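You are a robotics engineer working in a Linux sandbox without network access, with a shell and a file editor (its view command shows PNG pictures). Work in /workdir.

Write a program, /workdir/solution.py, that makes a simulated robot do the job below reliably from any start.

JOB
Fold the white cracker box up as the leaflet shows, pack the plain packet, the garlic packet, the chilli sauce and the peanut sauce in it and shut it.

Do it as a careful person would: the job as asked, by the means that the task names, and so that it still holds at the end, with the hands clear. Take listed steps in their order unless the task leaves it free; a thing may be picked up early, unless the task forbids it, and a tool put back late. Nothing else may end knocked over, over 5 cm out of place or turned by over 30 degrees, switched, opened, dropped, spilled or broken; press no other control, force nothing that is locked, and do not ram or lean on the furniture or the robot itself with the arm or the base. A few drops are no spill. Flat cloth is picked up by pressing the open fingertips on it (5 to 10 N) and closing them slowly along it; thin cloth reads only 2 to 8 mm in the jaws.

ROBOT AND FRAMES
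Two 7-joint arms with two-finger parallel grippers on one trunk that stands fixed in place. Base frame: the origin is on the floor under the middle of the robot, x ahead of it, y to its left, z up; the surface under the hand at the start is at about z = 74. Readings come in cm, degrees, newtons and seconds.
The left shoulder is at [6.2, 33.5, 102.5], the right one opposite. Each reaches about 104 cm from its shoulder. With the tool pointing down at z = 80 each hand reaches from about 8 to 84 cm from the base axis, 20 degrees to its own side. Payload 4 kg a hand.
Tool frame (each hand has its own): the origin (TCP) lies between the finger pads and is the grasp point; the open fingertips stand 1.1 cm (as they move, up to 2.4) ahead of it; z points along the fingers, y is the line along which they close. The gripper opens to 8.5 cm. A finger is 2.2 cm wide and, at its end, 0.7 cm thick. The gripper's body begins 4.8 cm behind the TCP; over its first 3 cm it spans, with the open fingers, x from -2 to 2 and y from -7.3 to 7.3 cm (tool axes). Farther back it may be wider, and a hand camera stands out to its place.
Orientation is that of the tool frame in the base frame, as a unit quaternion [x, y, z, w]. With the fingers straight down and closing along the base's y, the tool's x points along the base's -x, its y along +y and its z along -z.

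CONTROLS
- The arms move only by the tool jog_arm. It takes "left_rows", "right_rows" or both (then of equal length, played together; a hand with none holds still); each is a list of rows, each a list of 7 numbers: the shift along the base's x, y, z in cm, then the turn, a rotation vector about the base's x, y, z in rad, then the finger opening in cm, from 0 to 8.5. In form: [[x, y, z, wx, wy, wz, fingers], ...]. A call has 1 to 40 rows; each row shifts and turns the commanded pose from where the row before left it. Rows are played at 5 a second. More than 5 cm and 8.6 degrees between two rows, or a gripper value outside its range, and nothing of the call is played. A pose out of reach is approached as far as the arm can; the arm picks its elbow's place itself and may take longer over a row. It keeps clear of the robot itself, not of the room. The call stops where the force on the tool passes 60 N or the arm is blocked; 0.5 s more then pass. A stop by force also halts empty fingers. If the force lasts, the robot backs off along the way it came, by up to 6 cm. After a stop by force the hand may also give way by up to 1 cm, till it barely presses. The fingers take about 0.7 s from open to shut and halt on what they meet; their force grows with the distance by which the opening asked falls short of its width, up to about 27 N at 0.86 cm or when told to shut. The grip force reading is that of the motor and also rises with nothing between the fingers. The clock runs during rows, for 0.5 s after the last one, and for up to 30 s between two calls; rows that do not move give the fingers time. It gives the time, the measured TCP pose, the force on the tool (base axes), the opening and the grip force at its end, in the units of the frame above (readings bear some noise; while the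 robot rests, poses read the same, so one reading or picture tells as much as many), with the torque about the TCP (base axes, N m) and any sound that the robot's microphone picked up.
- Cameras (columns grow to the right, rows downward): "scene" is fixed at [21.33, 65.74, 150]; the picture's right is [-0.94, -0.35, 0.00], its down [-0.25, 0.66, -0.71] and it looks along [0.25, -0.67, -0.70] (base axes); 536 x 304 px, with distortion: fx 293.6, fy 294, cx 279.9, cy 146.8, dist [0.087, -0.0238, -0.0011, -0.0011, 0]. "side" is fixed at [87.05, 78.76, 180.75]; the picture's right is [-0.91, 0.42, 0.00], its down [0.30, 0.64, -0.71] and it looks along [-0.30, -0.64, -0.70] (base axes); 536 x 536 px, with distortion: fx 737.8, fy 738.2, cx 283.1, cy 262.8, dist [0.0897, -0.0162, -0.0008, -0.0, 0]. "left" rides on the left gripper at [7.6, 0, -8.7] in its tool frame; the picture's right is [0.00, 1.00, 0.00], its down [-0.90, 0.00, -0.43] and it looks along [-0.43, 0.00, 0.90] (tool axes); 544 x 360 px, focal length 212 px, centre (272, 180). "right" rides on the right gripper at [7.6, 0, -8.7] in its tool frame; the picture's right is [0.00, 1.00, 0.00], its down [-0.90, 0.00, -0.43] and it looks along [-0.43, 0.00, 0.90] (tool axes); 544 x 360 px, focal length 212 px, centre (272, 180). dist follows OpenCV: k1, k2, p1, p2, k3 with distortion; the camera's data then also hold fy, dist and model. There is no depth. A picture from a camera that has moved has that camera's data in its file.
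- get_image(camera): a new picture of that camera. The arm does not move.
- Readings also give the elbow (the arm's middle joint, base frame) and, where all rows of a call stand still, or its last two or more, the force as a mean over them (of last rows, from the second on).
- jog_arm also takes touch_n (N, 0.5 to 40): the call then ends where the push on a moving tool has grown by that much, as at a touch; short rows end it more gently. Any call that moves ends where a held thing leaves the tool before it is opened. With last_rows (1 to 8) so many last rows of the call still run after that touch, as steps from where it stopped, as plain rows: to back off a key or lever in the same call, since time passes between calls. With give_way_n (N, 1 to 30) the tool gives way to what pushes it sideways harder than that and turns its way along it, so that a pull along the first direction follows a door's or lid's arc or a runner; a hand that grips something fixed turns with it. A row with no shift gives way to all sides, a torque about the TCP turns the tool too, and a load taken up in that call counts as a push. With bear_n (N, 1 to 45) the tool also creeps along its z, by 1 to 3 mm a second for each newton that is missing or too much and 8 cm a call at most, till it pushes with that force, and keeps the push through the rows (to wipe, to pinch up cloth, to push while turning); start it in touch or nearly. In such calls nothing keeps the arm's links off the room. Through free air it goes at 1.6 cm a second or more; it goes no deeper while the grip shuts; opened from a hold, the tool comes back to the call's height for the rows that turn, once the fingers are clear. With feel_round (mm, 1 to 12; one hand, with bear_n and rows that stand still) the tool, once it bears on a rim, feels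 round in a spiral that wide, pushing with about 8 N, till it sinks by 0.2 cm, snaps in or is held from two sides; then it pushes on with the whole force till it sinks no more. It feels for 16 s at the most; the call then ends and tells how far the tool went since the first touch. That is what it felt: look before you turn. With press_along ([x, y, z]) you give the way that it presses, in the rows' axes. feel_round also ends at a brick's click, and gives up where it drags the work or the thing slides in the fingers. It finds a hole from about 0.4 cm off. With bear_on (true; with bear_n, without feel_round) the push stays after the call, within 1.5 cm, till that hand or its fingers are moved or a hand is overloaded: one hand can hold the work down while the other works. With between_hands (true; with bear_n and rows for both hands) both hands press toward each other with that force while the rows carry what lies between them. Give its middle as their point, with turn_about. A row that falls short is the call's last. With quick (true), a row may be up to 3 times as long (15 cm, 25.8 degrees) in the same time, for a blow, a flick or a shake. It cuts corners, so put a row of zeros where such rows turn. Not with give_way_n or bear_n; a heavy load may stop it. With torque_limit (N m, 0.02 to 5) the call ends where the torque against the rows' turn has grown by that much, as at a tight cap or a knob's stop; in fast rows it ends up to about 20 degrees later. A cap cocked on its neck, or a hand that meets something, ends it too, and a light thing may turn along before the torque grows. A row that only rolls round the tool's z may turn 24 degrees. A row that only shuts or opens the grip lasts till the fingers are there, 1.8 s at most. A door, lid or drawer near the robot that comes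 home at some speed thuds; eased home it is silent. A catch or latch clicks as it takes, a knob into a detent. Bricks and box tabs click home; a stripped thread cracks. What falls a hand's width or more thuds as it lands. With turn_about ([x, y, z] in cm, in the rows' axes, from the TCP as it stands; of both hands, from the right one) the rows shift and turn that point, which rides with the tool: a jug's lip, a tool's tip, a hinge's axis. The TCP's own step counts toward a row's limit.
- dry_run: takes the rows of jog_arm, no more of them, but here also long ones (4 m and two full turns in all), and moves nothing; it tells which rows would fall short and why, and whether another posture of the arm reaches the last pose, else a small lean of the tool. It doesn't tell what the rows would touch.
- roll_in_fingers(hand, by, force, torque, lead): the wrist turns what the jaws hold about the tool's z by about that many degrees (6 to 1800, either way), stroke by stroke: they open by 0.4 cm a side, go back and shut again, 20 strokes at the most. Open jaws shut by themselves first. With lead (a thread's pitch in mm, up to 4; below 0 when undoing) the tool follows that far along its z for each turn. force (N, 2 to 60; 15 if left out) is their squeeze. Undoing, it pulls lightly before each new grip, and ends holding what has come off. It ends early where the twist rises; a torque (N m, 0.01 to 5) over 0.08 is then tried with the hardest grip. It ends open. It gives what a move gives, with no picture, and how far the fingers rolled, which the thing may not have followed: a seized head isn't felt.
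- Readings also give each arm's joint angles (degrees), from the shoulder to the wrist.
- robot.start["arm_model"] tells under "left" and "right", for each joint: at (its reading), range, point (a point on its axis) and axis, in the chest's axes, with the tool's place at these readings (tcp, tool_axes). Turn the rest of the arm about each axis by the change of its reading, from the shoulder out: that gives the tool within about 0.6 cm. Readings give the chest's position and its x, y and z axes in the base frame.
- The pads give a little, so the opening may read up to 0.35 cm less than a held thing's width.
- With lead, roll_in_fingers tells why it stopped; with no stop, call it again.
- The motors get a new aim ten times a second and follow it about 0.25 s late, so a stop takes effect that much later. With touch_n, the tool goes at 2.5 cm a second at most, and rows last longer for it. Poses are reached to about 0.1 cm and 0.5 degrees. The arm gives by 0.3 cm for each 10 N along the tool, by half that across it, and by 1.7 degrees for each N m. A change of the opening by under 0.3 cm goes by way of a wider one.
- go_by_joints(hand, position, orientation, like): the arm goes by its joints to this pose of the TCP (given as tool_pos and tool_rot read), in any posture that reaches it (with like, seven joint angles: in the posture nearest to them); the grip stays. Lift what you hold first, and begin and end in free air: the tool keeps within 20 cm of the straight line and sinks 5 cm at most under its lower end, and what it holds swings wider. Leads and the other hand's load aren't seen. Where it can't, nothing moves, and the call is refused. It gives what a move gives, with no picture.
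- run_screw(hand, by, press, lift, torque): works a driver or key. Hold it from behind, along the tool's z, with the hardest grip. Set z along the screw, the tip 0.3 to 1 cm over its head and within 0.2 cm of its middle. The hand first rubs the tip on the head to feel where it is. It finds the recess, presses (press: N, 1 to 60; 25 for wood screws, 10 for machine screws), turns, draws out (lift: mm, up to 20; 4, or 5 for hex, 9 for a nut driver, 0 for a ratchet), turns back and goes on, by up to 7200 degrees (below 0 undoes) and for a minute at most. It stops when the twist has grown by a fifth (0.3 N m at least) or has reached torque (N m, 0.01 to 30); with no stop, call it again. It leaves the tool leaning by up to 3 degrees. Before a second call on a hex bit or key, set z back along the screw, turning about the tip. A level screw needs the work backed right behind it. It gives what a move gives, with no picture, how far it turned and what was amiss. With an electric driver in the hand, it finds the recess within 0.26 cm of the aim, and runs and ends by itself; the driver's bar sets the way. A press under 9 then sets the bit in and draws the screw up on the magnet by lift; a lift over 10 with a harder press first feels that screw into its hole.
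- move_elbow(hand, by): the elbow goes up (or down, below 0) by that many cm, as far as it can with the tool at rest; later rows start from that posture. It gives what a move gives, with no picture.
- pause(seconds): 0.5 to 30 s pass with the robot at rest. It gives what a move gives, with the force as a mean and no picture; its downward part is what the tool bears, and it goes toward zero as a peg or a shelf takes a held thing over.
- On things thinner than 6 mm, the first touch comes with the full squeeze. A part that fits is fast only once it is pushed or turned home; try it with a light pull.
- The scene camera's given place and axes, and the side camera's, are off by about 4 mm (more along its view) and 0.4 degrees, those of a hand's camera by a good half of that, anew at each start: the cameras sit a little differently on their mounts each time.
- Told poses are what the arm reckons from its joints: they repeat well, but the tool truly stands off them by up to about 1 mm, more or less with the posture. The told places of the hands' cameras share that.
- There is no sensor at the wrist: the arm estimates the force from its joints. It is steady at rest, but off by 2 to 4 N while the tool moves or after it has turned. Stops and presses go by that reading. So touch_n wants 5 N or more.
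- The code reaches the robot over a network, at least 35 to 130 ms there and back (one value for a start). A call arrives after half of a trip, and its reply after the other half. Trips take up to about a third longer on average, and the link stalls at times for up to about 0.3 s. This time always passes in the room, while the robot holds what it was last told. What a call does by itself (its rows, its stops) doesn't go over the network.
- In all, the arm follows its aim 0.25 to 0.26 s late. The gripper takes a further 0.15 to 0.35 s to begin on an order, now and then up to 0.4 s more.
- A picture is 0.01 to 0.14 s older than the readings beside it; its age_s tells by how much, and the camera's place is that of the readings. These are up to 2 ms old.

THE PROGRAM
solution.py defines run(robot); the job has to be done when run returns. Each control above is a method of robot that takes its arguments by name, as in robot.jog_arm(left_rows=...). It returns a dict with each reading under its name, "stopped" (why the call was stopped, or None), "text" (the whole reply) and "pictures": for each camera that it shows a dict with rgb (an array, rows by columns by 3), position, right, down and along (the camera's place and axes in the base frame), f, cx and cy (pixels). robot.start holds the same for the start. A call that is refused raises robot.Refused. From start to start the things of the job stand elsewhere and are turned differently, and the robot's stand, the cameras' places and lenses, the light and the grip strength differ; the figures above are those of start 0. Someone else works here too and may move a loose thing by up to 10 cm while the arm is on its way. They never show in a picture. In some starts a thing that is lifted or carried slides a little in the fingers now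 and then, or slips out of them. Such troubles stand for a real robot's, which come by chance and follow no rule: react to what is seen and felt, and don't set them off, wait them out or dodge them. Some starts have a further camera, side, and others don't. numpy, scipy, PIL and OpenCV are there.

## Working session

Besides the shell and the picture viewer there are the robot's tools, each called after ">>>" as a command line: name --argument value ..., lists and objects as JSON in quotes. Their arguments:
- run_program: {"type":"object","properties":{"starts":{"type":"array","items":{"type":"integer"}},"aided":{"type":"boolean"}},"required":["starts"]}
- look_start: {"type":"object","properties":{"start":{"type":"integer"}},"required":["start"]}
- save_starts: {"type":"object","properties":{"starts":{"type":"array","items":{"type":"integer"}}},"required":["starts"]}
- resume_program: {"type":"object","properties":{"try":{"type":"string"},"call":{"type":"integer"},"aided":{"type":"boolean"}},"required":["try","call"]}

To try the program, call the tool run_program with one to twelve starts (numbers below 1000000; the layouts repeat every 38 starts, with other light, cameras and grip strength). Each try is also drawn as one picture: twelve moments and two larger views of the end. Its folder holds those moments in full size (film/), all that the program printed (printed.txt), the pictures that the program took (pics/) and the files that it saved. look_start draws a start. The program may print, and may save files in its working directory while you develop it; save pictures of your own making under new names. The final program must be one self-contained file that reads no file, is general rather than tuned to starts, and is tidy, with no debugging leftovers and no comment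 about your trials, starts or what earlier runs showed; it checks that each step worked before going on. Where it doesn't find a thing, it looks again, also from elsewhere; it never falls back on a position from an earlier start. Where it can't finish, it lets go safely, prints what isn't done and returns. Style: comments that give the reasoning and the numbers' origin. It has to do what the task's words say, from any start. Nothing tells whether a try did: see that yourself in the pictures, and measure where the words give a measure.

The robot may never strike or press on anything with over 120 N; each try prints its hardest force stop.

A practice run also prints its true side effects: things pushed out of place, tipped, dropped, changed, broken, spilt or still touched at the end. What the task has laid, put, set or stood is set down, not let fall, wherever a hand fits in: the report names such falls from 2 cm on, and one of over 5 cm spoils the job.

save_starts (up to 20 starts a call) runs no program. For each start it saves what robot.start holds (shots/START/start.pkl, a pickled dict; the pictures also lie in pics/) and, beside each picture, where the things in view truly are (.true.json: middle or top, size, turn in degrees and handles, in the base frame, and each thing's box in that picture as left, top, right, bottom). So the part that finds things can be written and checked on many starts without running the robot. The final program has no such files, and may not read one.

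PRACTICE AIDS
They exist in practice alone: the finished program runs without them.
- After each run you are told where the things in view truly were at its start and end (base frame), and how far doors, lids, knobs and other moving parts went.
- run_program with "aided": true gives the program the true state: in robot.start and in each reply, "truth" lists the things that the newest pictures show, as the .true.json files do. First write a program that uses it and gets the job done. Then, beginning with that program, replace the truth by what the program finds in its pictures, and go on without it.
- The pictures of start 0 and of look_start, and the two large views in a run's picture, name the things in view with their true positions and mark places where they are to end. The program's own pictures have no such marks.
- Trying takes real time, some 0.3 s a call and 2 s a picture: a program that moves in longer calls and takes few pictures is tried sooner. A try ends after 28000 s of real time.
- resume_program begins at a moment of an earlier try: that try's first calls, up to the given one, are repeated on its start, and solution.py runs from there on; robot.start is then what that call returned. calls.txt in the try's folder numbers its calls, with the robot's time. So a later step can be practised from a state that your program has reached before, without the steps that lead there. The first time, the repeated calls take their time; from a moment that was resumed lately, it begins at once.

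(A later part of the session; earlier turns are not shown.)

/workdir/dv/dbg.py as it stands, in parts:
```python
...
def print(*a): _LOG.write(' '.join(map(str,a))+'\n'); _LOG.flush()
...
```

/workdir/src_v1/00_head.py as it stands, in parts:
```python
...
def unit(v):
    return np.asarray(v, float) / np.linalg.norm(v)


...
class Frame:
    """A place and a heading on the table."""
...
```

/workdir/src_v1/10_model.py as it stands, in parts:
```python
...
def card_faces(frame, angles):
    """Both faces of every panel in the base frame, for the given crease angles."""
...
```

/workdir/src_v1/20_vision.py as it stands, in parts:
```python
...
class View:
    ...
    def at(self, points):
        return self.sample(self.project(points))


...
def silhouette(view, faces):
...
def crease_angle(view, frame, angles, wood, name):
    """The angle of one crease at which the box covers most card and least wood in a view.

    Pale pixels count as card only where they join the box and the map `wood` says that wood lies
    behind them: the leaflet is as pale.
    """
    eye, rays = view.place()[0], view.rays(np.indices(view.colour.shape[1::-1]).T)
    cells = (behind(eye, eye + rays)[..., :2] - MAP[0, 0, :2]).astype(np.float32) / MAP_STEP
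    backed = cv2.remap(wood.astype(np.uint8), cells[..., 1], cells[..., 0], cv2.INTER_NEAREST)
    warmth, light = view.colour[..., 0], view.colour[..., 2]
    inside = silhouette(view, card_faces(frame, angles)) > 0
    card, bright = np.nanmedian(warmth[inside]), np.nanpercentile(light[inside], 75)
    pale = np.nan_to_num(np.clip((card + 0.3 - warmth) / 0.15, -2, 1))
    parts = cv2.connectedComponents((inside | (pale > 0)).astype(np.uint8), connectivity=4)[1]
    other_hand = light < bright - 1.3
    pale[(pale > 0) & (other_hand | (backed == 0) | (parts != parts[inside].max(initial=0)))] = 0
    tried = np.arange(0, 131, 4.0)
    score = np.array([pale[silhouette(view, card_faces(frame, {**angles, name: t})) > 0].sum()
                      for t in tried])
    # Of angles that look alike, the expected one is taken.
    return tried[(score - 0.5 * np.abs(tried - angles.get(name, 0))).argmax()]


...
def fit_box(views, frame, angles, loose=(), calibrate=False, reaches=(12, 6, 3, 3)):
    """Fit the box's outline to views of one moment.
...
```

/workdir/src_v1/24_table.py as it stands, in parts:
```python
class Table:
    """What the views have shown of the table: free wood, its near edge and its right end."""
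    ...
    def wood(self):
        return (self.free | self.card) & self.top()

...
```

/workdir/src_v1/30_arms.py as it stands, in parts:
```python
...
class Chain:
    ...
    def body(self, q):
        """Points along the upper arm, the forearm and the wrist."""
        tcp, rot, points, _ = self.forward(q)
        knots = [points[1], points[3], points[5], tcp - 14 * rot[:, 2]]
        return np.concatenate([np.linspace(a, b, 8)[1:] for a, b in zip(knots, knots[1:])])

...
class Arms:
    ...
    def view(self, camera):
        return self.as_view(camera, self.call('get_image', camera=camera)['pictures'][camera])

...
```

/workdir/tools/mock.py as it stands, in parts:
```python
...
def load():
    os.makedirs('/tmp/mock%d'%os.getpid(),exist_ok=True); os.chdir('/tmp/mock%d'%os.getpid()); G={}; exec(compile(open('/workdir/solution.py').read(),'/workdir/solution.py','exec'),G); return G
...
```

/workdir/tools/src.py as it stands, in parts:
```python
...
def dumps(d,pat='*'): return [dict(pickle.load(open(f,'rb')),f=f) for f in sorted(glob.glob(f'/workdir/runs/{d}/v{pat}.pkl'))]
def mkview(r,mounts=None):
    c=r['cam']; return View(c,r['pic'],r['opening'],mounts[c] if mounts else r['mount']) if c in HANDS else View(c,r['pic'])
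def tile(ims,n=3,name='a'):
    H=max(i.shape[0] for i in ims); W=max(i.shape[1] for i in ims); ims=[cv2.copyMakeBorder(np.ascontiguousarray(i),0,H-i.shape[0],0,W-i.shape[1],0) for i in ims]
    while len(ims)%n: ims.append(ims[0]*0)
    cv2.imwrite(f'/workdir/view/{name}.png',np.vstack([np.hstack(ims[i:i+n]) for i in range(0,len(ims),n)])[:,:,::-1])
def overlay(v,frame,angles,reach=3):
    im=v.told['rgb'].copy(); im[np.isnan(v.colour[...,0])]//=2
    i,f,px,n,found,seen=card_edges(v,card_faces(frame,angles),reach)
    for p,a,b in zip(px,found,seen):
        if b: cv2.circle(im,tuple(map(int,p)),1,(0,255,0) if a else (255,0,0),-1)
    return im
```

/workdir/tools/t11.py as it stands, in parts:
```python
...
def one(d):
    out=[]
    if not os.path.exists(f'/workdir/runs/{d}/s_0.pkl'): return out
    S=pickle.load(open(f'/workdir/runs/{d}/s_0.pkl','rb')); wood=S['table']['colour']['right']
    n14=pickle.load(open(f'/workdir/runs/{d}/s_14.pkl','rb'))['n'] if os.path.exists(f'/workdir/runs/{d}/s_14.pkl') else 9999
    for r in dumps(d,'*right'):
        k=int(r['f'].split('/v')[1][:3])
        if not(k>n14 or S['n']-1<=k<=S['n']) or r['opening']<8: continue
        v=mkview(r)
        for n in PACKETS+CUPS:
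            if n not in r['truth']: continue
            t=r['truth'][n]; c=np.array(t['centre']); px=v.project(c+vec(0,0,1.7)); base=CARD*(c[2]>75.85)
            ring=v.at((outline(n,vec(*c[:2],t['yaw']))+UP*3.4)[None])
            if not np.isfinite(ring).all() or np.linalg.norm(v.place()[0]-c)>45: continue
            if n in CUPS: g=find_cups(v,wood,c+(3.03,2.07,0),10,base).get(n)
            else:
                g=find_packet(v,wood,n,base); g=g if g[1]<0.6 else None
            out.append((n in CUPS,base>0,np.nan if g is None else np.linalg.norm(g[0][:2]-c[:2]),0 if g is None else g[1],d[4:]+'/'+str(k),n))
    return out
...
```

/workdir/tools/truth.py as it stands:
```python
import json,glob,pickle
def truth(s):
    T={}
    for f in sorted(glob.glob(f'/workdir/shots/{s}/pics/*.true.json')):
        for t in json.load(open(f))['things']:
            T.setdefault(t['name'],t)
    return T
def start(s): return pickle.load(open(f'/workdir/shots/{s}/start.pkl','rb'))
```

```bash
cd /workdir; cat src/60_pack.py; cat tools/src.py; cat tools/t17.py; cat dv/dbg.py
```

```text
# ---------------------------------------------------------------------------------------
# Packing.
# ---------------------------------------------------------------------------------------

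# Two rows, with a finger's room between them, and clear of where wings and flap come down.
SLOTS = {PLAIN: (-2.7, 4.1), GARLIC: (-2.7, -2.6), CHILLI: (5.2, 3.5), PEANUT: (5.2, -2.7)}
GRIP_HEIGHT = 1.4   # of the fingertips above a thing's foot
WORLD = Frame(0, 0, 0)


def hand_balls(opening):
    """Balls (x, y, z, radius) that cover the hand, in tool axes from between the fingertips."""
    balls = [(7.6, 0, -11.5, 3), (0, 0, -16, 4.8), (0, 0, -24, 4.8), (0, 0, -32, 6)]
    for s in (-1, 1):
        balls.append((0, s * 2.6, -10.5, 3.8))
        balls += [(x, s * (opening / 2 + out), z, radius) for x in (-0.5, 0.5)
                  for out, z, radius in ((0.3, -0.5, 0.6), (0.3, -1.7, 0.6), (0.7, -3, 1), (1.2, -5.5, 1.6))]
    return np.array(balls)


class Grip(NamedTuple):
    heading: float  # of the camera's side of the hand
    pitch: float    # lean about the closing line
    roll: float     # lean to the side
    along: float    # from the thing's middle towards the heading
    opening: float

    def rot(self):
        return turn(UP, self.heading) * turn(EX, self.roll) * turn(EY, self.pitch) * upright(EX)

    def point(self):
        """Where the fingertips are, from the middle of the thing's foot."""
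        return vec(*self.along * vec(*cs(self.heading)), GRIP_HEIGHT)


class Packer(Folder):
    def within(self, pose):
        x, y, _ = self.frame.local((*pose[:2], 0))
        return abs(x) < SIDE_X and abs(y) < BACK_Y

    def inside(self, name):
        return self.within(self.goods[name])

    def foot(self, name):
        return vec(*self.goods[name][:2], CARD * self.inside(name))

    def in_slot(self, name):
        """Whether a thing lies in the box, close enough to its slot to hinder nothing."""
        if name not in self.goods:
            return False
        corners = self.frame.local(outline(name, self.goods[name]))
        off = self.frame.local((*self.goods[name][:2], 0))[:2] - SLOTS[name]
        return (np.abs(off).max() < 1.3 and np.abs(corners[:, 0]).max() < 8.6
                and corners[:, 1].min() > -6.4)

    def plan_grip(self, name):
        """The grip that keeps the hand clear of everything round a thing, with the least lean.

        A lean about the closing line is kept till the thing is set down. A sideways lean is not:
        the pads tilt the thing to themselves.
        """
        arms, foot = self.arms, self.foot(name)
        middle, room = WORLD.world(foot), self.table.room(least=11)
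        near = [rim_points(card_faces(self.frame, self.angles))[1]]
        for other in set(self.goods) - {name}:
            corners = outline(other, self.goods[other]) + UP * (GOODS_HEIGHT - 0.5)
            near += [np.linspace(a, b, 40 // len(corners), endpoint=False)
                     for a, b in zip(corners, np.roll(corners, 1, 0))]
        near = cKDTree(np.concatenate(near))
        headings = self.goods[name][2] + vec(0, 180) if name in PACKETS else range(0, 360, 15)
        options = []
        for choice in product(headings, (0, -10, 10, -20, 20, -30, 30), (0, -8, 8, -16, 16),
                              (0, -1.6, 1.6, -3.2, 3.2) if name in PACKETS else [0], (7.0, 6.0)):
            grip = Grip(*choice)
            point, balls = middle + grip.point(), hand_balls(grip.opening)
            centres = point + grip.rot().apply(balls[:, :3])
            gaps = np.array([near.query(centres)[0] - 0.4,
                             self.table.frame.local(centres)[:, 1] - 1.5,
                             # The leaflet leans back, and so leaves more room higher up.
                             room(centres) + 0.5 * (centres[:, 2] - TABLE_Z)]) - balls[:, 3]
            stretch = arms.chain['right'].stretch(Pose(point, grip.rot()))
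            options.append((12 * (np.minimum(gaps, 0) ** 2).sum() + max(0, stretch - 69) ** 2
                            + (grip.pitch / 16) ** 2 + (grip.roll / 9) ** 2
                            + (grip.along / 3) ** 2 + 7 - grip.opening, grip))
        best, least = None, np.inf
        for cost, grip in sorted(options)[:60]:
            for way in (0, 180):
                twist = abs(wrap(self.frame.yaw + way - grip.heading))
                if cost < least and twist < 140:
                    down = grip._replace(heading=way, roll=0)
                    # Towards the near side, the back ear stands in the finger's way.
                    total = cost + twist / 90 + (name == PLAIN) * max(0, -down.point()[0])
                    total += arms.posture('right', self.gripping(foot, grip),
                                          [self.in_box(name, down)])[0]
                    if total < least:
                        best, least = (grip, down), total
        if best is None:
            raise Trouble(f'the {name} is out of reach')
        return best

    def gripping(self, foot, grip, opening=8.5, back=0.0):
        """The hand round a thing whose foot is given in the base frame, or so far back from it."""
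        return self.at(foot + grip.point(), grip.rot(), opening, UP * back, WORLD)

    def in_box(self, name, down, opening=5.0):
        return self.at(vec(*SLOTS[name], CARD) + down.point(), down.rot(), opening)

    def notice(self, name):
        """Update where the goods round one of them are, from higher up if it is not seen."""
        arms, base = self.arms, self.foot(name)[2]
        home = arms.aim['right']
        for shift in ((0, 0, 0), (-3, 3, 5)):
            if any(shift):
                arms.jog('right', home.moved(shift))
            found = find_goods(arms.view('right'), self.table.colour['right'], self.goods[name],
                               14, base)
            if any(shift):
                arms.jog('right', home)
            self.goods.update((other, pose) for other, pose in found.items()
                              if other == name or not self.inside(other))
            if name in found:
                return
        del self.goods[name]
        raise Trouble(f'the {name} is not where it was')

    def approach(self, name):
        """Bring the hand over a thing, with a last look from close by. Should it or a neighbour
        have been moved, the grip is planned anew."""
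        for _ in range(3):
            known, (grip, down) = dict(self.goods), self.plan_grip(name)
            self.station('right', self.foot(name) + UP * 17, grip.rot(), 8.5, frame=WORLD,
                         then=[self.gripping(self.foot(name), grip), self.in_box(name, down)])
            for close in (False, True):
                self.notice(name)
                changes = {other: np.abs(wrap(pose - known.get(other, pose + 9), 180))
                           for other, pose in self.goods.items()}
                if any((change > (1.5, 1.5, 12)).any() for change in changes.values()):
                    break
                twist = wrap(self.goods[name][2] - known[name][2], 180)
                aligned = grip._replace(heading=grip.heading + twist)
                if close:
                    return aligned, down
                self.arms.jog('right', self.gripping(self.foot(name), aligned, back=6.6))
        raise Trouble(f'the things round the {name} do not lie still')

    def pick(self, name):
        """Grasp a thing; gives the grip, in the box's frame, with which to set it down."""
        grip, down = self.approach(name)
        arms, foot = self.arms, self.foot(name)
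        arms.jog('right', self.gripping(foot, grip, grip.opening, back=4.5), still=2)
        width = 2 * (PACKET_HALF[1] if name in PACKETS else CUP_RADIUS)
        grasp = self.gripping(foot, grip, width)
        if arms.jog('right', grasp.moved(opening=grip.opening), step=0.5, touch_n=10):
            raise Trouble(f'a finger met something beside the {name}')
        arms.jog('right', grasp.moved(opening=width - 0.9), still=5)
        if abs(arms.pose('right').opening - width) > 0.65:
            raise Trouble(f'the {name} is not between the fingers')
        arms.carrying = True
        return down

    def carry(self, name, down):
        """Bring the thing over its slot, no higher than it takes to pass the goods and the walls."""
        arms, start = self.arms, self.arms.aim['right']
        end = self.in_box(name, down, arms.pose('right').opening)
        spin, path = (end.rot * start.rot.inv()).as_rotvec(), []
        for share in np.linspace(0, 1, 14):
            position = start.position + share * (end.position - start.position)
            beside = np.linalg.norm(np.maximum(np.abs(self.frame.local(position)[:2]) - (10, 8.5), 0))
            rot = Rot.from_rotvec(spin * np.clip((share - 0.25) / 0.6, 0, 1)) * start.rot
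            path.append(Pose(position + UP * np.interp(beside, (7, 10), (6.4, 4.6)), rot, start.opening))
        arms.jog('right', *path, step=2.5, swing=6)
        return end.moved(opening=start.opening)

    def set_down(self, name, down):
        arms, end = self.arms, self.carry(name, down)
        if not arms.holds('right'):
            raise Trouble(f'the {name} has slipped out')
        width = arms.pose('right').opening
        arms.jog('right', end, step=0.5, touch_n=6)
        if arms.pose('right').position[2] > end.position[2] + 1.5:
            # It has met a wall or a neighbour: see whether the box is still where it was.
            arms.jog('right', end.moved(UP * 7))
            self.fit(arms.view('right'))
            end = self.carry(name, down)
            arms.jog('right', end, step=0.5, touch_n=8)
        arms.carrying = False
        arms.jog('right', arms.aim['right'].moved(opening=width + 0.9), still=4)
        self.leave('right', self.frame.rot.inv().apply(end.rot.apply(DOWN)) * 7)

    def inspect(self, *awaited):
        """See which goods lie in the box, from up to three places, as lids glare from some."""
        expected = {*awaited, *filter(self.inside, self.goods)}
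        missing = set(expected)
        camera = np.sign(self.frame.rot.inv().apply(self.arms.aim['right'].rot.apply(EX))[0]) * EX
        for place in (vec(0, -1, 21), vec(0, 3, 19) - 7 * camera, vec(0, -6, 23) + 2 * camera):
            self.station('right', place, upright(camera), 8.5)
            view = self.look('right')
            found = find_goods(view, self.table.colour['right'], self.frame.origin, 10, CARD)
            found = {name: pose for name, pose in found.items()
                     if name in expected and self.within(pose)}
            self.goods.update(found)
            missing -= set(found)
            if not missing:
                break
        for name in missing:
            self.goods.pop(name, None)

    def pack(self, name):
        if self.tip('left')[1] < 25:
            self.park('left', 28)
        if self.attempt or not any(map(self.inside, self.goods)):
            self.inspect(*{name} - set(self.goods))
        if name not in self.goods:
            self.seek([name])
        if name not in self.goods:
            raise Trouble(f'the {name} is not to be seen')
        if not self.in_slot(name):
            down = self.pick(name)
            del self.goods[name]
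            self.set_down(name, down)
            self.inspect(name)
        if not self.in_slot(name):
            raise Trouble(f'the {name} does not lie in its place')

    def check_goods(self):
        """The last look into the box has shown all four; one that was pushed is put back."""
        for name in SLOTS:
            if not self.in_slot(name):
                self.pack(name)
import glob,sys
sys.path.insert(0,'/workdir/tools')
exec(''.join(open(f).read() for f in sorted(glob.glob('/workdir/src/*.py'))))
from truth import truth,start
np.set_printoptions(precision=2,suppress=True,linewidth=200)
def truepose(T):
    b=T['white cracker box']; p={k.replace('white cracker box ',''):np.array(v['pivot'][:2]) for k,v in T.items() if 'pivot' in v}
    yaw=b['yaw']
    if 'inner wall' in p and 'lid' in p: d=p['lid']-p['inner wall']; yaw=np.degrees(np.arctan2(d[1],d[0]))-90
    return vec(*b['centre'][:2],yaw)
import pickle
def dumps(d,pat='*'): return [dict(pickle.load(open(f,'rb')),f=f) for f in sorted(glob.glob(f'/workdir/runs/{d}/v{pat}.pkl'))]
def mkview(r,mounts=None):
    c=r['cam']; return View(c,r['pic'],r['opening'],mounts[c] if mounts else r['mount']) if c in HANDS else View(c,r['pic'])
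def tile(ims,n=3,name='a'):
    H=max(i.shape[0] for i in ims); W=max(i.shape[1] for i in ims); ims=[cv2.copyMakeBorder(np.ascontiguousarray(i),0,H-i.shape[0],0,W-i.shape[1],0) for i in ims]
    while len(ims)%n: ims.append(ims[0]*0)
    cv2.imwrite(f'/workdir/view/{name}.png',np.vstack([np.hstack(ims[i:i+n]) for i in range(0,len(ims),n)])[:,:,::-1])
def overlay(v,frame,angles,reach=3):
    im=v.told['rgb'].copy(); im[np.isnan(v.colour[...,0])]//=2
    i,f,px,n,found,seen=card_edges(v,card_faces(frame,angles),reach)
    for p,a,b in zip(px,found,seen):
        if b: cv2.circle(im,tuple(map(int,p)),1,(0,255,0) if a else (255,0,0),-1)
    return im
from src import *
import re,os,inspect,sys
SRC=open('/workdir/src/20_vision.py').read(); body=SRC[SRC.index('def crease_angle'):SRC.index('def ear_angle')]
key="    pale[(pale > 0) & (other_hand | (backed == 0))] = 0\n"
exec(body.replace('def crease_angle','def c1').replace(key,"    parts = cv2.connectedComponents((inside | (pale > 0)).astype(np.uint8), connectivity=4)[1]\n    pale[(pale > 0) & (other_hand | (backed == 0) | (parts != parts[inside][0]))] = 0\n"))
exec(body.replace('def crease_angle','def c2').replace(key,key+"    pale[pale < 0] *= 3\n"))
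M={'LS':(('side',-1),'left side'),'RS':(('side',1),'right side'),'FW':('front','front wall'),'BW':('back','back wall'),'LID':('lid','lid'),'LW':(('wing',-1),'left lid wing'),'RW':(('wing',1),'right lid wing'),'FL':('flap','lid flap')}
R={}
for d in sorted(glob.glob('/workdir/runs/0[67][73]_start*')):
    if not os.path.exists(d+'/s_0.pkl') or d[14:17] not in('067','073'): continue
    t=Table(); vars(t).update(pickle.load(open(d+'/s_0.pkl','rb'))['table']); t.frame=Frame(*t.frame)
    for n,k in re.findall(r'(\d+) look . .* ([A-Z]+)~',open(d+'/log.txt').read()):
        r=dumps(os.path.basename(d),'%03d_*'%int(n))[0]; v=mkview(r); nm,tn=M[k]
        if tn not in r['T']: continue
        f,a,m,s=max((fit_box([v],Frame(*r['frame']),r['angles'],r['springy'],reaches=q) for q in ((12,6,3,3),(4,3,3))),key=lambda x:x[2])
        R.setdefault(k,[]).append([c(v,f,a,t.wood(),nm)-r['T'][tn]['now'] for c in (crease_angle,c1,c2)])
for k,x in R.items():
    for c in np.array(x).T: print(k,np.round(c).astype(int))
import re as _re, pickle as _pk, builtins as _bi, time as _time
np.set_printoptions(precision=2, suppress=True, linewidth=200)
_LOG=open('log.txt','w')
def print(*a): _LOG.write(' '.join(map(str,a))+'\n'); _LOG.flush()
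SHORT={'left side':'LS','right side':'RS','left front ear':'LFE','right front ear':'RFE','left back ear':'LBE','right back ear':'RBE','front wall':'FW','wall top':'WT','inner wall':'IW','back wall':'BW','lid':'LID','left lid wing':'LW','right lid wing':'RW','lid flap':'FL'}
MINE={('side',-1):'LS',('side',1):'RS',('front ear',-1):'LFE',('front ear',1):'RFE',('back ear',-1):'LBE',('back ear',1):'RBE','front':'FW','top':'WT','inner':'IW','back':'BW','lid':'LID',('wing',-1):'LW',('wing',1):'RW','flap':'FL'}
_D=dict(T={},new={},seen={},n=0,job=None,depth=0)
_call=Arms.call
def _take(r):
    if r.get('truth'):
        tr=r['truth']; tr=tr['things'] if isinstance(tr,dict) else tr
        _D['new']={t['name'].replace('white cracker box ',''):t for t in tr}; _D['T'].update(_D['new'])
def _dcall(self,name,**a):
    try: r=_call(self,name,**a)
    except Trouble as e: print('  REFUSED',name,str(e)[:250]); raise
    _D['n']+=1
    for l in r.get('text','').split('\n'):
        if l and not _re.match(r'(left|right)_|chest|time|(left|right) joints allow|taken|stops so far',l): print('  TEXT',_D['n'],l[:110],*[_f(self.force(h),0) for h in HANDS if 'stop' in l])
    _take(r)
    if name=='get_image':
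        c=a['camera']; p=r['pictures'][c]; j=_D['job']
        _pk.dump(dict(cam=c,pic=p,truth=_D['new'],T=_D['T'],opening=self.state.get(c+'_opening'),mount=self.mount.get(c),joints={h:self.state[h+'_joint angles'] for h in HANDS},frame=j and j.frame and j.frame.pose,angles=j and j.angles,springy=j and j.springy),open('v%03d_%s.pkl'%(_D['n'],c),'wb'))
    return r
Arms.call=_dcall
def _truepose(T=None):
    T=T or _D['new']; b=T.get('white cracker box')
    if not b: return None
    p={k:np.array(v['pivot'][:2]) for k,v in T.items() if 'pivot' in v}; yaw=b['yaw']
    for a,c,o in(('left side','right side',0),('front wall','back wall',90)):
        if a in p and c in p: d=p[c]-p[a]; yaw=np.clip(np.degrees(np.arctan2(d[1],d[0]))-o,b['yaw']-.5,b['yaw']+.5); break
    return vec(*b['centre'][:2],yaw)
def _changes():
    t=_D['new']; out=[]
    for k,v in SHORT.items():
        if k in t and abs(t[k]['now']-_D['seen'].get(k,0))>2.5: _D['seen'][k]=t[k]['now']; out.append(f"{v}={t[k]['now']:.0f}")
    return ' '.join(out)
_f=lambda v,n=1:','.join(f'{x:.{n}f}' for x in v)
def _err(j):
    p=_truepose()
    return '' if p is None or j.frame is None else 'e(%s)'%_f(j.frame.pose-p)
def _trace(cls,name,show):
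    old=getattr(cls,name)
    def new(self,*a,**k):
        _D['job']=self
        try: r=old(self,*a,**k)
        except Trouble as e: raise
        s=show(self,r,*a,**k)
        if s is not None: print(f"{_D['n']} {name}",s,_changes())
        return r
    setattr(cls,name,new)
_fit=fit_box
def fit_box(*a,**k): r=_fit(*a,**k); _D['fit']=r[2:]; return r
def _hand(j,h): return f"{h[0]}({_f(j.tip(h))}) F({_f(j.frame.rot.inv().apply(j.arms.force(h)),0)})"
_trace(Bench,'look',lambda j,r,h,*c: f"{h[0]} {_err(j)} {_D['fit'][0]}/{_D['fit'][1]} "+' '.join(f"{MINE[n]}~{j.angles[n]:.0f}" for n in c))
_trace(Bench,'survey',lambda j,r: f"t={j.arms.state['time']:.0f} {_f(j.frame.pose)} {_err(j)} table {_f(j.table.frame.pose)} goods {len(j.goods)}")
_trace(Bench,'best_place',lambda j,r,*a: f"{_f(j.frame.pose,0)} -> {_f(r.pose,0)}")
_trace(Bench,'pin',lambda j,r,h,*a: _hand(j,h))
_ea=ear_angle
def ear_angle(*a): r=_ea(*a); print('  ear~',r); return r
for _n in 'lift_edge lift_front fold_over tip_front catch_front roll_front seat_front'.split(): _trace(Folder,_n,lambda j,r,*a,**k:_err(j))
def _save(j,tag):
    _pk.dump(dict(frame=j.frame.pose,angles=j.angles,springy=j.springy,holding=j.holding,goods=j.goods,wall=0,table=dict(vars(j.table),frame=j.table.frame.pose),mount=j.arms.mount,aim={h:(p.position,p.rot.as_quat(),p.opening) for h,p in j.arms.aim.items()},model=j.arms.robot.start['arm_model'],n=_D['n']),open(f's_{tag}.pkl','wb'))
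def _load(cls,robot,path):
    S=_pk.load(open('/workdir/runs/'+path,'rb')); robot.start['arm_model']=S['model']; j=cls(robot); _D['job']=j; _D['n']=S['n']
    j.frame=Frame(*S['frame']); j.angles=S['angles']; j.springy=S['springy']; j.holding=S['holding']; vars(j.table).update(S['table']); j.arms.mount=S['mount']; j.arms.wall=j.table.frame=Frame(*j.table.frame); j.goods=S['goods']
    j.arms.aim={h:Pose(p,Rot.from_quat(q),g) for h,(p,q,g) in S['aim'].items()}; return j
def _arms(robot): _take(robot.start)
def _gerr(j,n):
    t=_D['new'].get(n)
    if not t or n not in j.goods: return f'{n[:2]}?'
    g=j.goods[n]; tp=_truepose(_D['T']); L=Frame(*tp).local(np.array(t['centre']))
    return f"{n[:2]} err({_f(g[:2]-t['centre'][:2])}"+(f",{wrap(g[2]-t['yaw'],180):.0f}" if n in PACKETS else '')+f") true in box({_f(L)}"+(f",{wrap(t['yaw']-tp[2],180):.0f}" if n in PACKETS else '')+")"
_trace(Packer,'notice',lambda j,r,n: f"{_gerr(j,n)}")
_trace(Packer,'plan_grip',lambda j,r,n: f"{n} {_f(r[0])} way {r[1][0]}")
_trace(Packer,'pick',lambda j,r,n: f"g={j.arms.pose('right').opening:.2f} {j.arms.state['right_grip_force']:.0f}N")
_trace(Packer,'carry',lambda j,r,n,d: f"g={j.arms.pose('right').opening:.2f} {_gerr(j,n)[-28:]}")
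_trace(Packer,'set_down',lambda j,r,n,d: f"{_err(j)}")

_steps=steps
def steps(j):
    _D['job']=j
    def wrapped(i,m):
        def f(*a):
            try: m(*a)
            except Trouble: print(_D['n'],'FAIL',i,_err(j),_changes()); raise
            print(f"{_D['n']} == {i} {m.__name__ if m.__name__!='new' else 'survey'} t={j.arms.state['time']:.0f}",_err(j),_changes()); _save(j,i)
        return f
    return [(w,wrapped(i,m),*a) for i,(w,m,*a) in enumerate(_steps(j))]
def _resume(robot,run,i,upto=99):
    j=_load(Packer,robot,f'{run}/s_{i}.pkl'); return j,steps(j)[i+1:upto+1]
```

```bash
cd /workdir/tools; export OMP_NUM_THREADS=1 OPENBLAS_NUM_THREADS=1; tail -22 ../runs/077_start537/log.txt; cat > t12.py <<'E'
from src import *
import re,os
ims=[]
for d in ['077_start537','077_start380','077_start420','077_start578','077_start699','077_start819']:
    L=open(f'/workdir/runs/{d}/log.txt').read()
    n=re.findall(r'(\d+) look . .* LID~',L)[0]
    r=dumps(d,'%03d_*'%int(n))[0]; v=mkview(r)
    ims.append(overlay(v,Frame(*r['frame']),r['angles']))
tile(ims,2)
E
python3 t12.py
```

```text
361 look r e(0.1,-0.0,0.4) 39/75  
365 pin r(-0.0,-8.3,5.0) F(1,1,22) 
380 look r e(-0.2,0.0,-0.1) 78/132 LID~80 LID=95
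380 FAIL 20 e(-0.2,0.0,-0.1) 
Could not shut the lid: the lid has sprung open.
384 look r e(-0.1,0.1,0.3) 37/75  
388 pin r(-0.0,-8.2,5.0) F(-0,-0,24) 
403 look r e(-0.1,-0.0,-0.2) 81/132 LID~80 
403 FAIL 20 e(-0.1,-0.0,-0.2) 
Could not shut the lid: the lid has sprung open.
408 look r e(0.2,0.0,0.3) 40/77  
412 pin r(-0.0,-8.2,4.9) F(2,3,22) 
427 look r e(-0.1,-0.0,-0.2) 72/130 LID~80 
427 FAIL 20 e(-0.1,-0.0,-0.2) 
Could not shut the lid: the lid has sprung open.
431 look r e(0.1,-0.0,0.2) 34/76  
435 pin r(0.0,-8.1,5.0) F(1,1,23) 
450 look r e(-0.2,-0.0,-0.0) 79/131 LID~80 
450 FAIL 20 e(-0.2,-0.0,-0.0) 
Could not shut the lid: the lid has sprung open.
Not done: shut the lid.
wait 94.8
```

View /workdir/view/a.png

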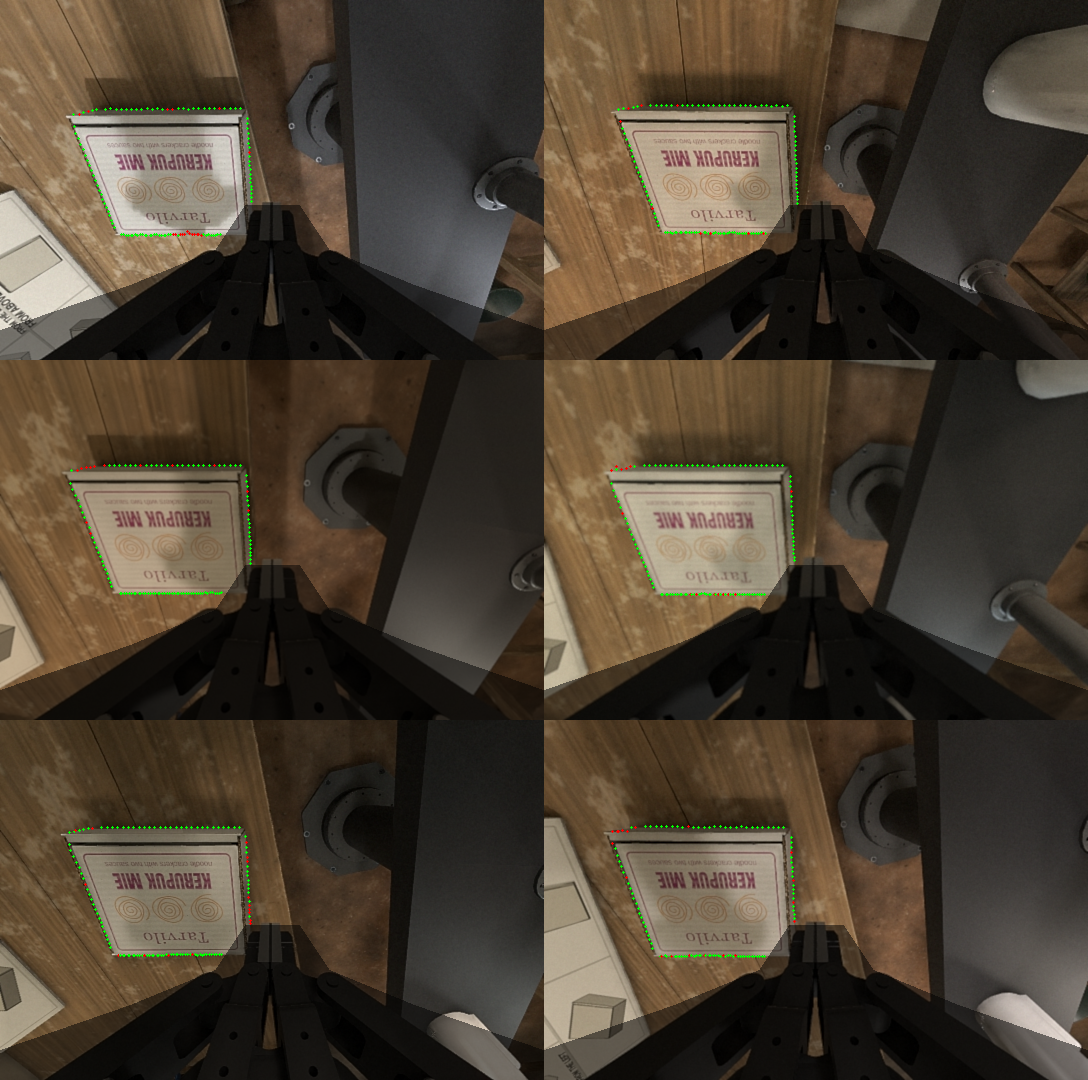

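```bash
cd /workdir/tools; export OMP_NUM_THREADS=1 OPENBLAS_NUM_THREADS=1; cat > t12.py <<'E'
from src import *
import re,os
ims=[]
SRC=open('/workdir/src/20_vision.py').read(); body=SRC[SRC.index('def crease_angle'):SRC.index('def ear_angle')]
exec(body.replace('def crease_angle','def c1').replace("    # Of angles that","    return pale,tried,score\n    # Of"))
for d in ['077_start537','077_start380','073_start99']:
    L=open(f'/workdir/runs/{d}/log.txt').read()
    n=re.findall(r'(\d+) look . .* LID~',L)[0]
    r=dumps(d,'%03d_*'%int(n))[0]; v=mkview(r)
    t=Table(); vars(t).update(pickle.load(open(f'/workdir/runs/{d}/s_0.pkl','rb'))['table']); t.frame=Frame(*t.frame)
    f,a,m,s=max((fit_box([v],Frame(*r['frame']),r['angles'],r['springy'],reaches=q) for q in ((12,6,3,3),(4,3,3))),key=lambda x:x[2])
    pale,tried,score=c1(v,f,a,t.wood(),'lid')
    print(d,r['T']['lid']['now'],r['T']['back wall']['now'],a); print(dict(zip(tried[15:28],score[15:28].round())))
    im=np.dstack([np.clip(-pale*120,0,255),np.clip(pale*255,0,255),pale*0]).astype(np.uint8)
    for ang,c in ((80,(255,255,0)),(92,(0,0,255))):
        s=silhouette(v,card_faces(f,{**a,'lid':ang})); cv2.drawContours(im,cv2.findContours(s,0,1)[0],-1,c,1)
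    ims+= [cv2.resize(x[60:260,0:300],None,fx=2,fy=2,interpolation=0) for x in (v.told['rgb'],im)]
tile(ims,2)
E
python3 t12.py
```

```text
077_start537 92.2 87.4 {('side', -1): 90.0, ('front ear', -1): 90.0, ('back ear', -1): 93.0, ('side', 1): 90.0, ('front ear', 1): 90.0, ('back ear', 1): 93.0, 'front': 90.0, 'top': 90.0, 'inner': 90.0, ('wing', 1): 100.2, ('wing', -1): 100.2, 'flap': np.float64(81.6780519808992), 'back': 88, 'lid': 92}
{np.float64(60.0): np.float32(17720.0), np.float64(64.0): np.float32(18124.0), np.float64(68.0): np.float32(18326.0), np.float64(72.0): np.float32(18625.0), np.float64(76.0): np.float32(18885.0), np.float64(80.0): np.float32(19087.0), np.float64(84.0): np.float32(19075.0), np.float64(88.0): np.float32(18942.0), np.float64(92.0): np.float32(18870.0), np.float64(96.0): np.float32(18870.0), np.float64(100.0): np.float32(18870.0), np.float64(104.0): np.float32(18870.0), np.float64(108.0): np.float32(18870.0)}
077_start380 93.0 87.5 {('side', -1): 90.0, ('front ear', -1): 90.0, ('back ear', -1): 93.0, ('side', 1): 90.0, ('front ear', 1): 90.0, ('back ear', 1): 93.0, 'front': 90.0, 'top': 90.0, 'inner': 90.0, ('wing', 1): 100.2, ('wing', -1): 100.2, 'flap': np.float64(81.77708345355119), 'back': 88, 'lid': 92}
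{np.float64(60.0): np.float32(15735.0), np.float64(64.0): np.float32(16189.0), np.float64(68.0): np.float32(16724.0), np.float64(72.0): np.float32(17195.0), np.float64(76.0): np.float32(17602.0), np.float64(80.0): np.float32(18052.0), np.float64(84.0): np.float32(18490.0), np.float64(88.0): np.float32(18775.0), np.float64(92.0): np.float32(18810.0), np.float64(96.0): np.float32(18810.0), np.float64(100.0): np.float32(18810.0), np.float64(104.0): np.float32(18810.0), np.float64(108.0): np.float32(18810.0)}
073_start99 90.6 87.4 {('side', -1): 90.0, ('front ear', -1): 90.0, ('back ear', -1): 93.0, ('side', 1): 90.0, ('front ear', 1): 90.0, ('back ear', 1): 93.0, 'front': 90.0, 'top': 90.0, 'inner': 90.0, ('wing', 1): 100.2, ('wing', -1): 100.2, 'flap': np.float64(83.99509486144477), 'back': 88, 'lid': 92}
{np.float64(60.0): np.float32(17914.0), np.float64(64.0): np.float32(17866.0), np.float64(68.0): np.float32(17890.0), np.float64(72.0): np.float32(17951.0), np.float64(76.0): np.float32(18058.0), np.float64(80.0): np.float32(18204.0), np.float64(84.0): np.float32(18477.0), np.float64(88.0): np.float32(18927.0), np.float64(92.0): np.float32(19098.0), np.float64(96.0): np.float32(19098.0), np.float64(100.0): np.float32(19098.0), np.float64(104.0): np.float32(19098.0), np.float64(108.0): np.float32(19098.0)}
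```

View /workdir/view/a.png

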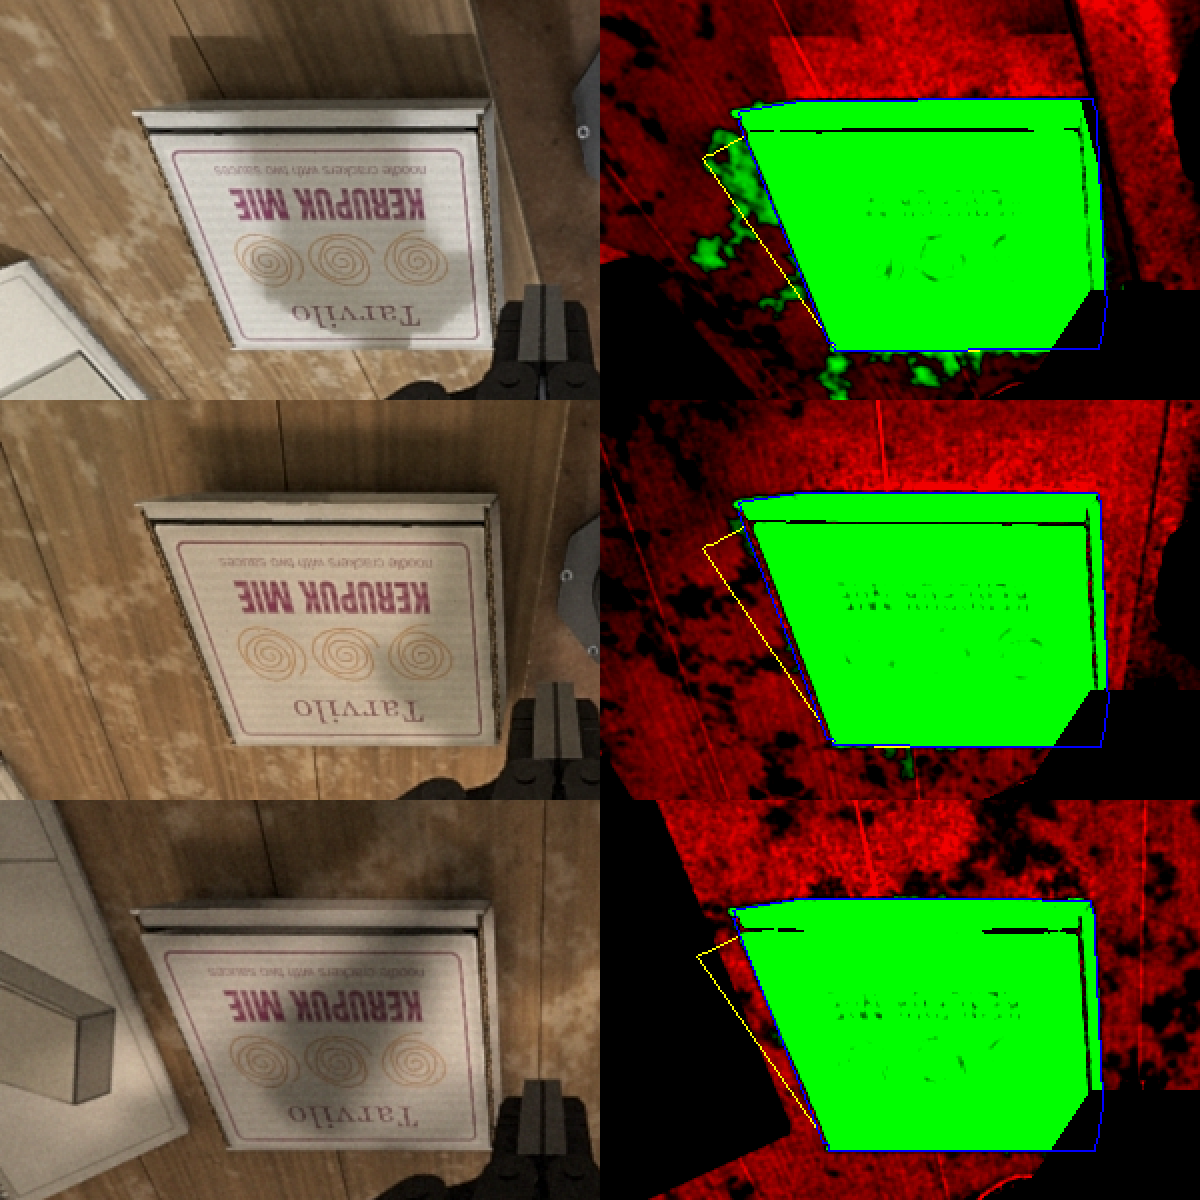

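```bash
cd /workdir/tools; export OMP_NUM_THREADS=1 OPENBLAS_NUM_THREADS=1; cat > t17.py <<'E'
from src import *
import re,os,inspect,sys
SRC=open('/workdir/src/20_vision.py').read(); body=SRC[SRC.index('def crease_angle'):SRC.index('def ear_angle')]
exec(body.replace('def crease_angle','def c1').replace("card + 0.3 - warmth) / 0.15","card + 0.22 - warmth) / 0.12"))
exec(body.replace('def crease_angle','def c2').replace("np.nanmedian(warmth[inside])","np.nanpercentile(warmth[inside], 20)"))
def c3(view,frame,angles,wood,name):
    if name!='lid': return 0
    tried,rises=np.arange(60,95,1.0),[]
    for angle in tried:
        top=card_faces(frame,{**angles,'lid':angle})['lid'][0]
        edge=np.linspace(top[1],top[2],20)[10:]
        inside,outside=view.at(edge+np.multiply.outer((-0.35,0.25),unit(top[2]-top[3]))[:,None])[...,0]
        rises.append(np.median(np.nan_to_num(outside-inside)))
    R.setdefault('rise',[]).append([max(rises)*100,100*max(np.array(rises)[tried>=88])])
    return tried[np.argmax(rises)]
M={'LS':(('side',-1),'left side'),'RS':(('side',1),'right side'),'FW':('front','front wall'),'BW':('back','back wall'),'LID':('lid','lid'),'LW':(('wing',-1),'left lid wing'),'RW':(('wing',1),'right lid wing'),'FL':('flap','lid flap')}
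R={}
for d in sorted(glob.glob('/workdir/runs/0[67]?_start*')):
    if not os.path.exists(d+'/log.txt'): continue
    s0=d+'/s_0.pkl'
    if not os.path.exists(s0): 
        c=glob.glob('/workdir/runs/07*_'+d.split('_')[-1]+'/s_0.pkl')
        if not c: continue
        s0=c[0]
    if d[14:17]<'065': continue
    t=Table(); vars(t).update(pickle.load(open(s0,'rb'))['table']); t.frame=Frame(*t.frame)
    for n,k in re.findall(r'(\d+) look . .* ([A-Z]+)~',open(d+'/log.txt').read()):
        if k!='LID' and d[14:17]!='077': continue
        r=dumps(os.path.basename(d),'%03d_*'%int(n))[0]; v=mkview(r); nm,tn=M[k]
        if tn not in r['T']: continue
        f,a,m,s=max((fit_box([v],Frame(*r['frame']),r['angles'],r['springy'],reaches=q) for q in ((12,6,3,3),(4,3,3))),key=lambda x:x[2])
        tr=r['T'][tn]['now']
        R.setdefault(k,[]).append([c(v,f,a,t.wood(),nm)-tr for c in (crease_angle,c1,c2)]+([c3(v,f,a,0,nm)-tr,tr] if k=='LID' else []))
for k,x in R.items():
    for c in np.array(x).T: print(k,' '.join(map(str,np.round(c).astype(int))))
E
time python3 t17.py
```

```text
LID 0 -5 0 -8 -9 -1 0 2 -16 -1 0 0 0 -5 0 -1 0 -1 0 0 -5 -1 0 0 -1 1 -1 -1 -1 -2 -1 -5 -1 0 -12 -15 -15 -15 -15 0 0 -1 -1 -5 -5 -1
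LID 0 -1 0 0 -1 -1 0 2 0 -1 0 0 0 -1 0 -1 0 -1 0 0 -1 -1 0 0 -1 1 -1 -1 -1 -2 -1 -1 -1 0 0 -3 -3 -3 -3 0 0 -1 -1 -1 -1 -1
LID 0 -1 0 0 -1 -1 0 2 0 -1 0 0 0 -1 0 -1 0 -1 0 0 -1 -1 0 0 -1 1 -1 -1 -1 -2 -1 -1 -1 0 0 -3 -3 -3 -3 0 0 -1 -1 -1 -1 -1
LID -3 -5 1 1 1 0 -2 -2 -4 -5 -4 2 -4 -5 -1 -2 -1 -2 -1 -1 -2 -2 -1 -1 -2 -1 -2 -2 -2 -3 -1 -1 -2 -1 -1 -4 -4 -4 -4 -1 -2 -2 -2 -2 -1 -2
LID 92 93 92 92 93 93 92 90 92 93 92 92 92 93 92 93 92 93 92 92 93 93 92 92 93 91 93 93 93 94 93 93 93 92 92 95 95 95 95 92 92 93 93 93 93 93
rise 35 42 43 35 37 35 42 32 39 42 45 44 38 45 42 39 35 41 43 40 38 42 43 42 42 46 42 40 42 37 45 39 47 40 34 36 37 37 34 43 42 45 47 37 38 40
rise 35 42 43 35 37 35 42 32 39 42 45 44 38 45 42 39 35 41 43 40 38 42 43 42 42 46 42 40 42 37 45 39 47 40 34 36 37 37 34 43 42 45 47 37 38 40
LS -1 -1 -1 -1 -1 -1 -6 -1 -1 -5 -1 -1
LS -1 -5 -1 -1 -1 -1 -6 -1 -1 -5 -1 -1
LS -1 -1 -1 -1 -1 -1 -6 -1 -1 -5 -1 -1
RS 3 3 3 3 3 3 3 3 3 3 3 3
RS 3 3 3 3 3 3 3 3 3 3 3 3
RS 3 3 3 3 3 3 3 3 3 3 3 3
FW 6 6 6 6 6 6 7 6 6 4 5 6
FW 6 6 6 6 6 6 7 6 6 4 5 6
FW 6 6 6 6 6 6 7 6 6 4 5 6
RW 3 3 3 3 7 3 3 3 7 3 7 3
RW 7 7 7 7 7 7 7 7 7 7 7 7
RW 7 3 3 3 7 7 3 7 7 3 7 7
LW -1 -13 -1 -1 -13 -1 -13 -13 -13 -1 -5 -13
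LW -1 -1 -1 -1 -1 -1 -1 -1 -1 -1 -1 -5
LW -1 -13 -1 -1 -13 -1 -1 -1 -1 -1 -1 -13
FL 9 9 8 8 8 6 8 7 10 8 8 9
FL 9 9 8 8 8 6 8 7 10 8 8 9
FL 9 9 8 8 8 6 8 7 10 8 8 9
BW -3 -3 -4 -4 -3 -5 -4 -1 -6 -6 -4 -6
BW -7 -7 -8 -8 -7 -9 -8 -5 -6 -6 -4 -6
BW -3 -3 -4 -4 -3 -5 -4 -5 -6 -6 -4 -6
real	1m5.466s
user	1m3.632s
sys	0m1.323s
```

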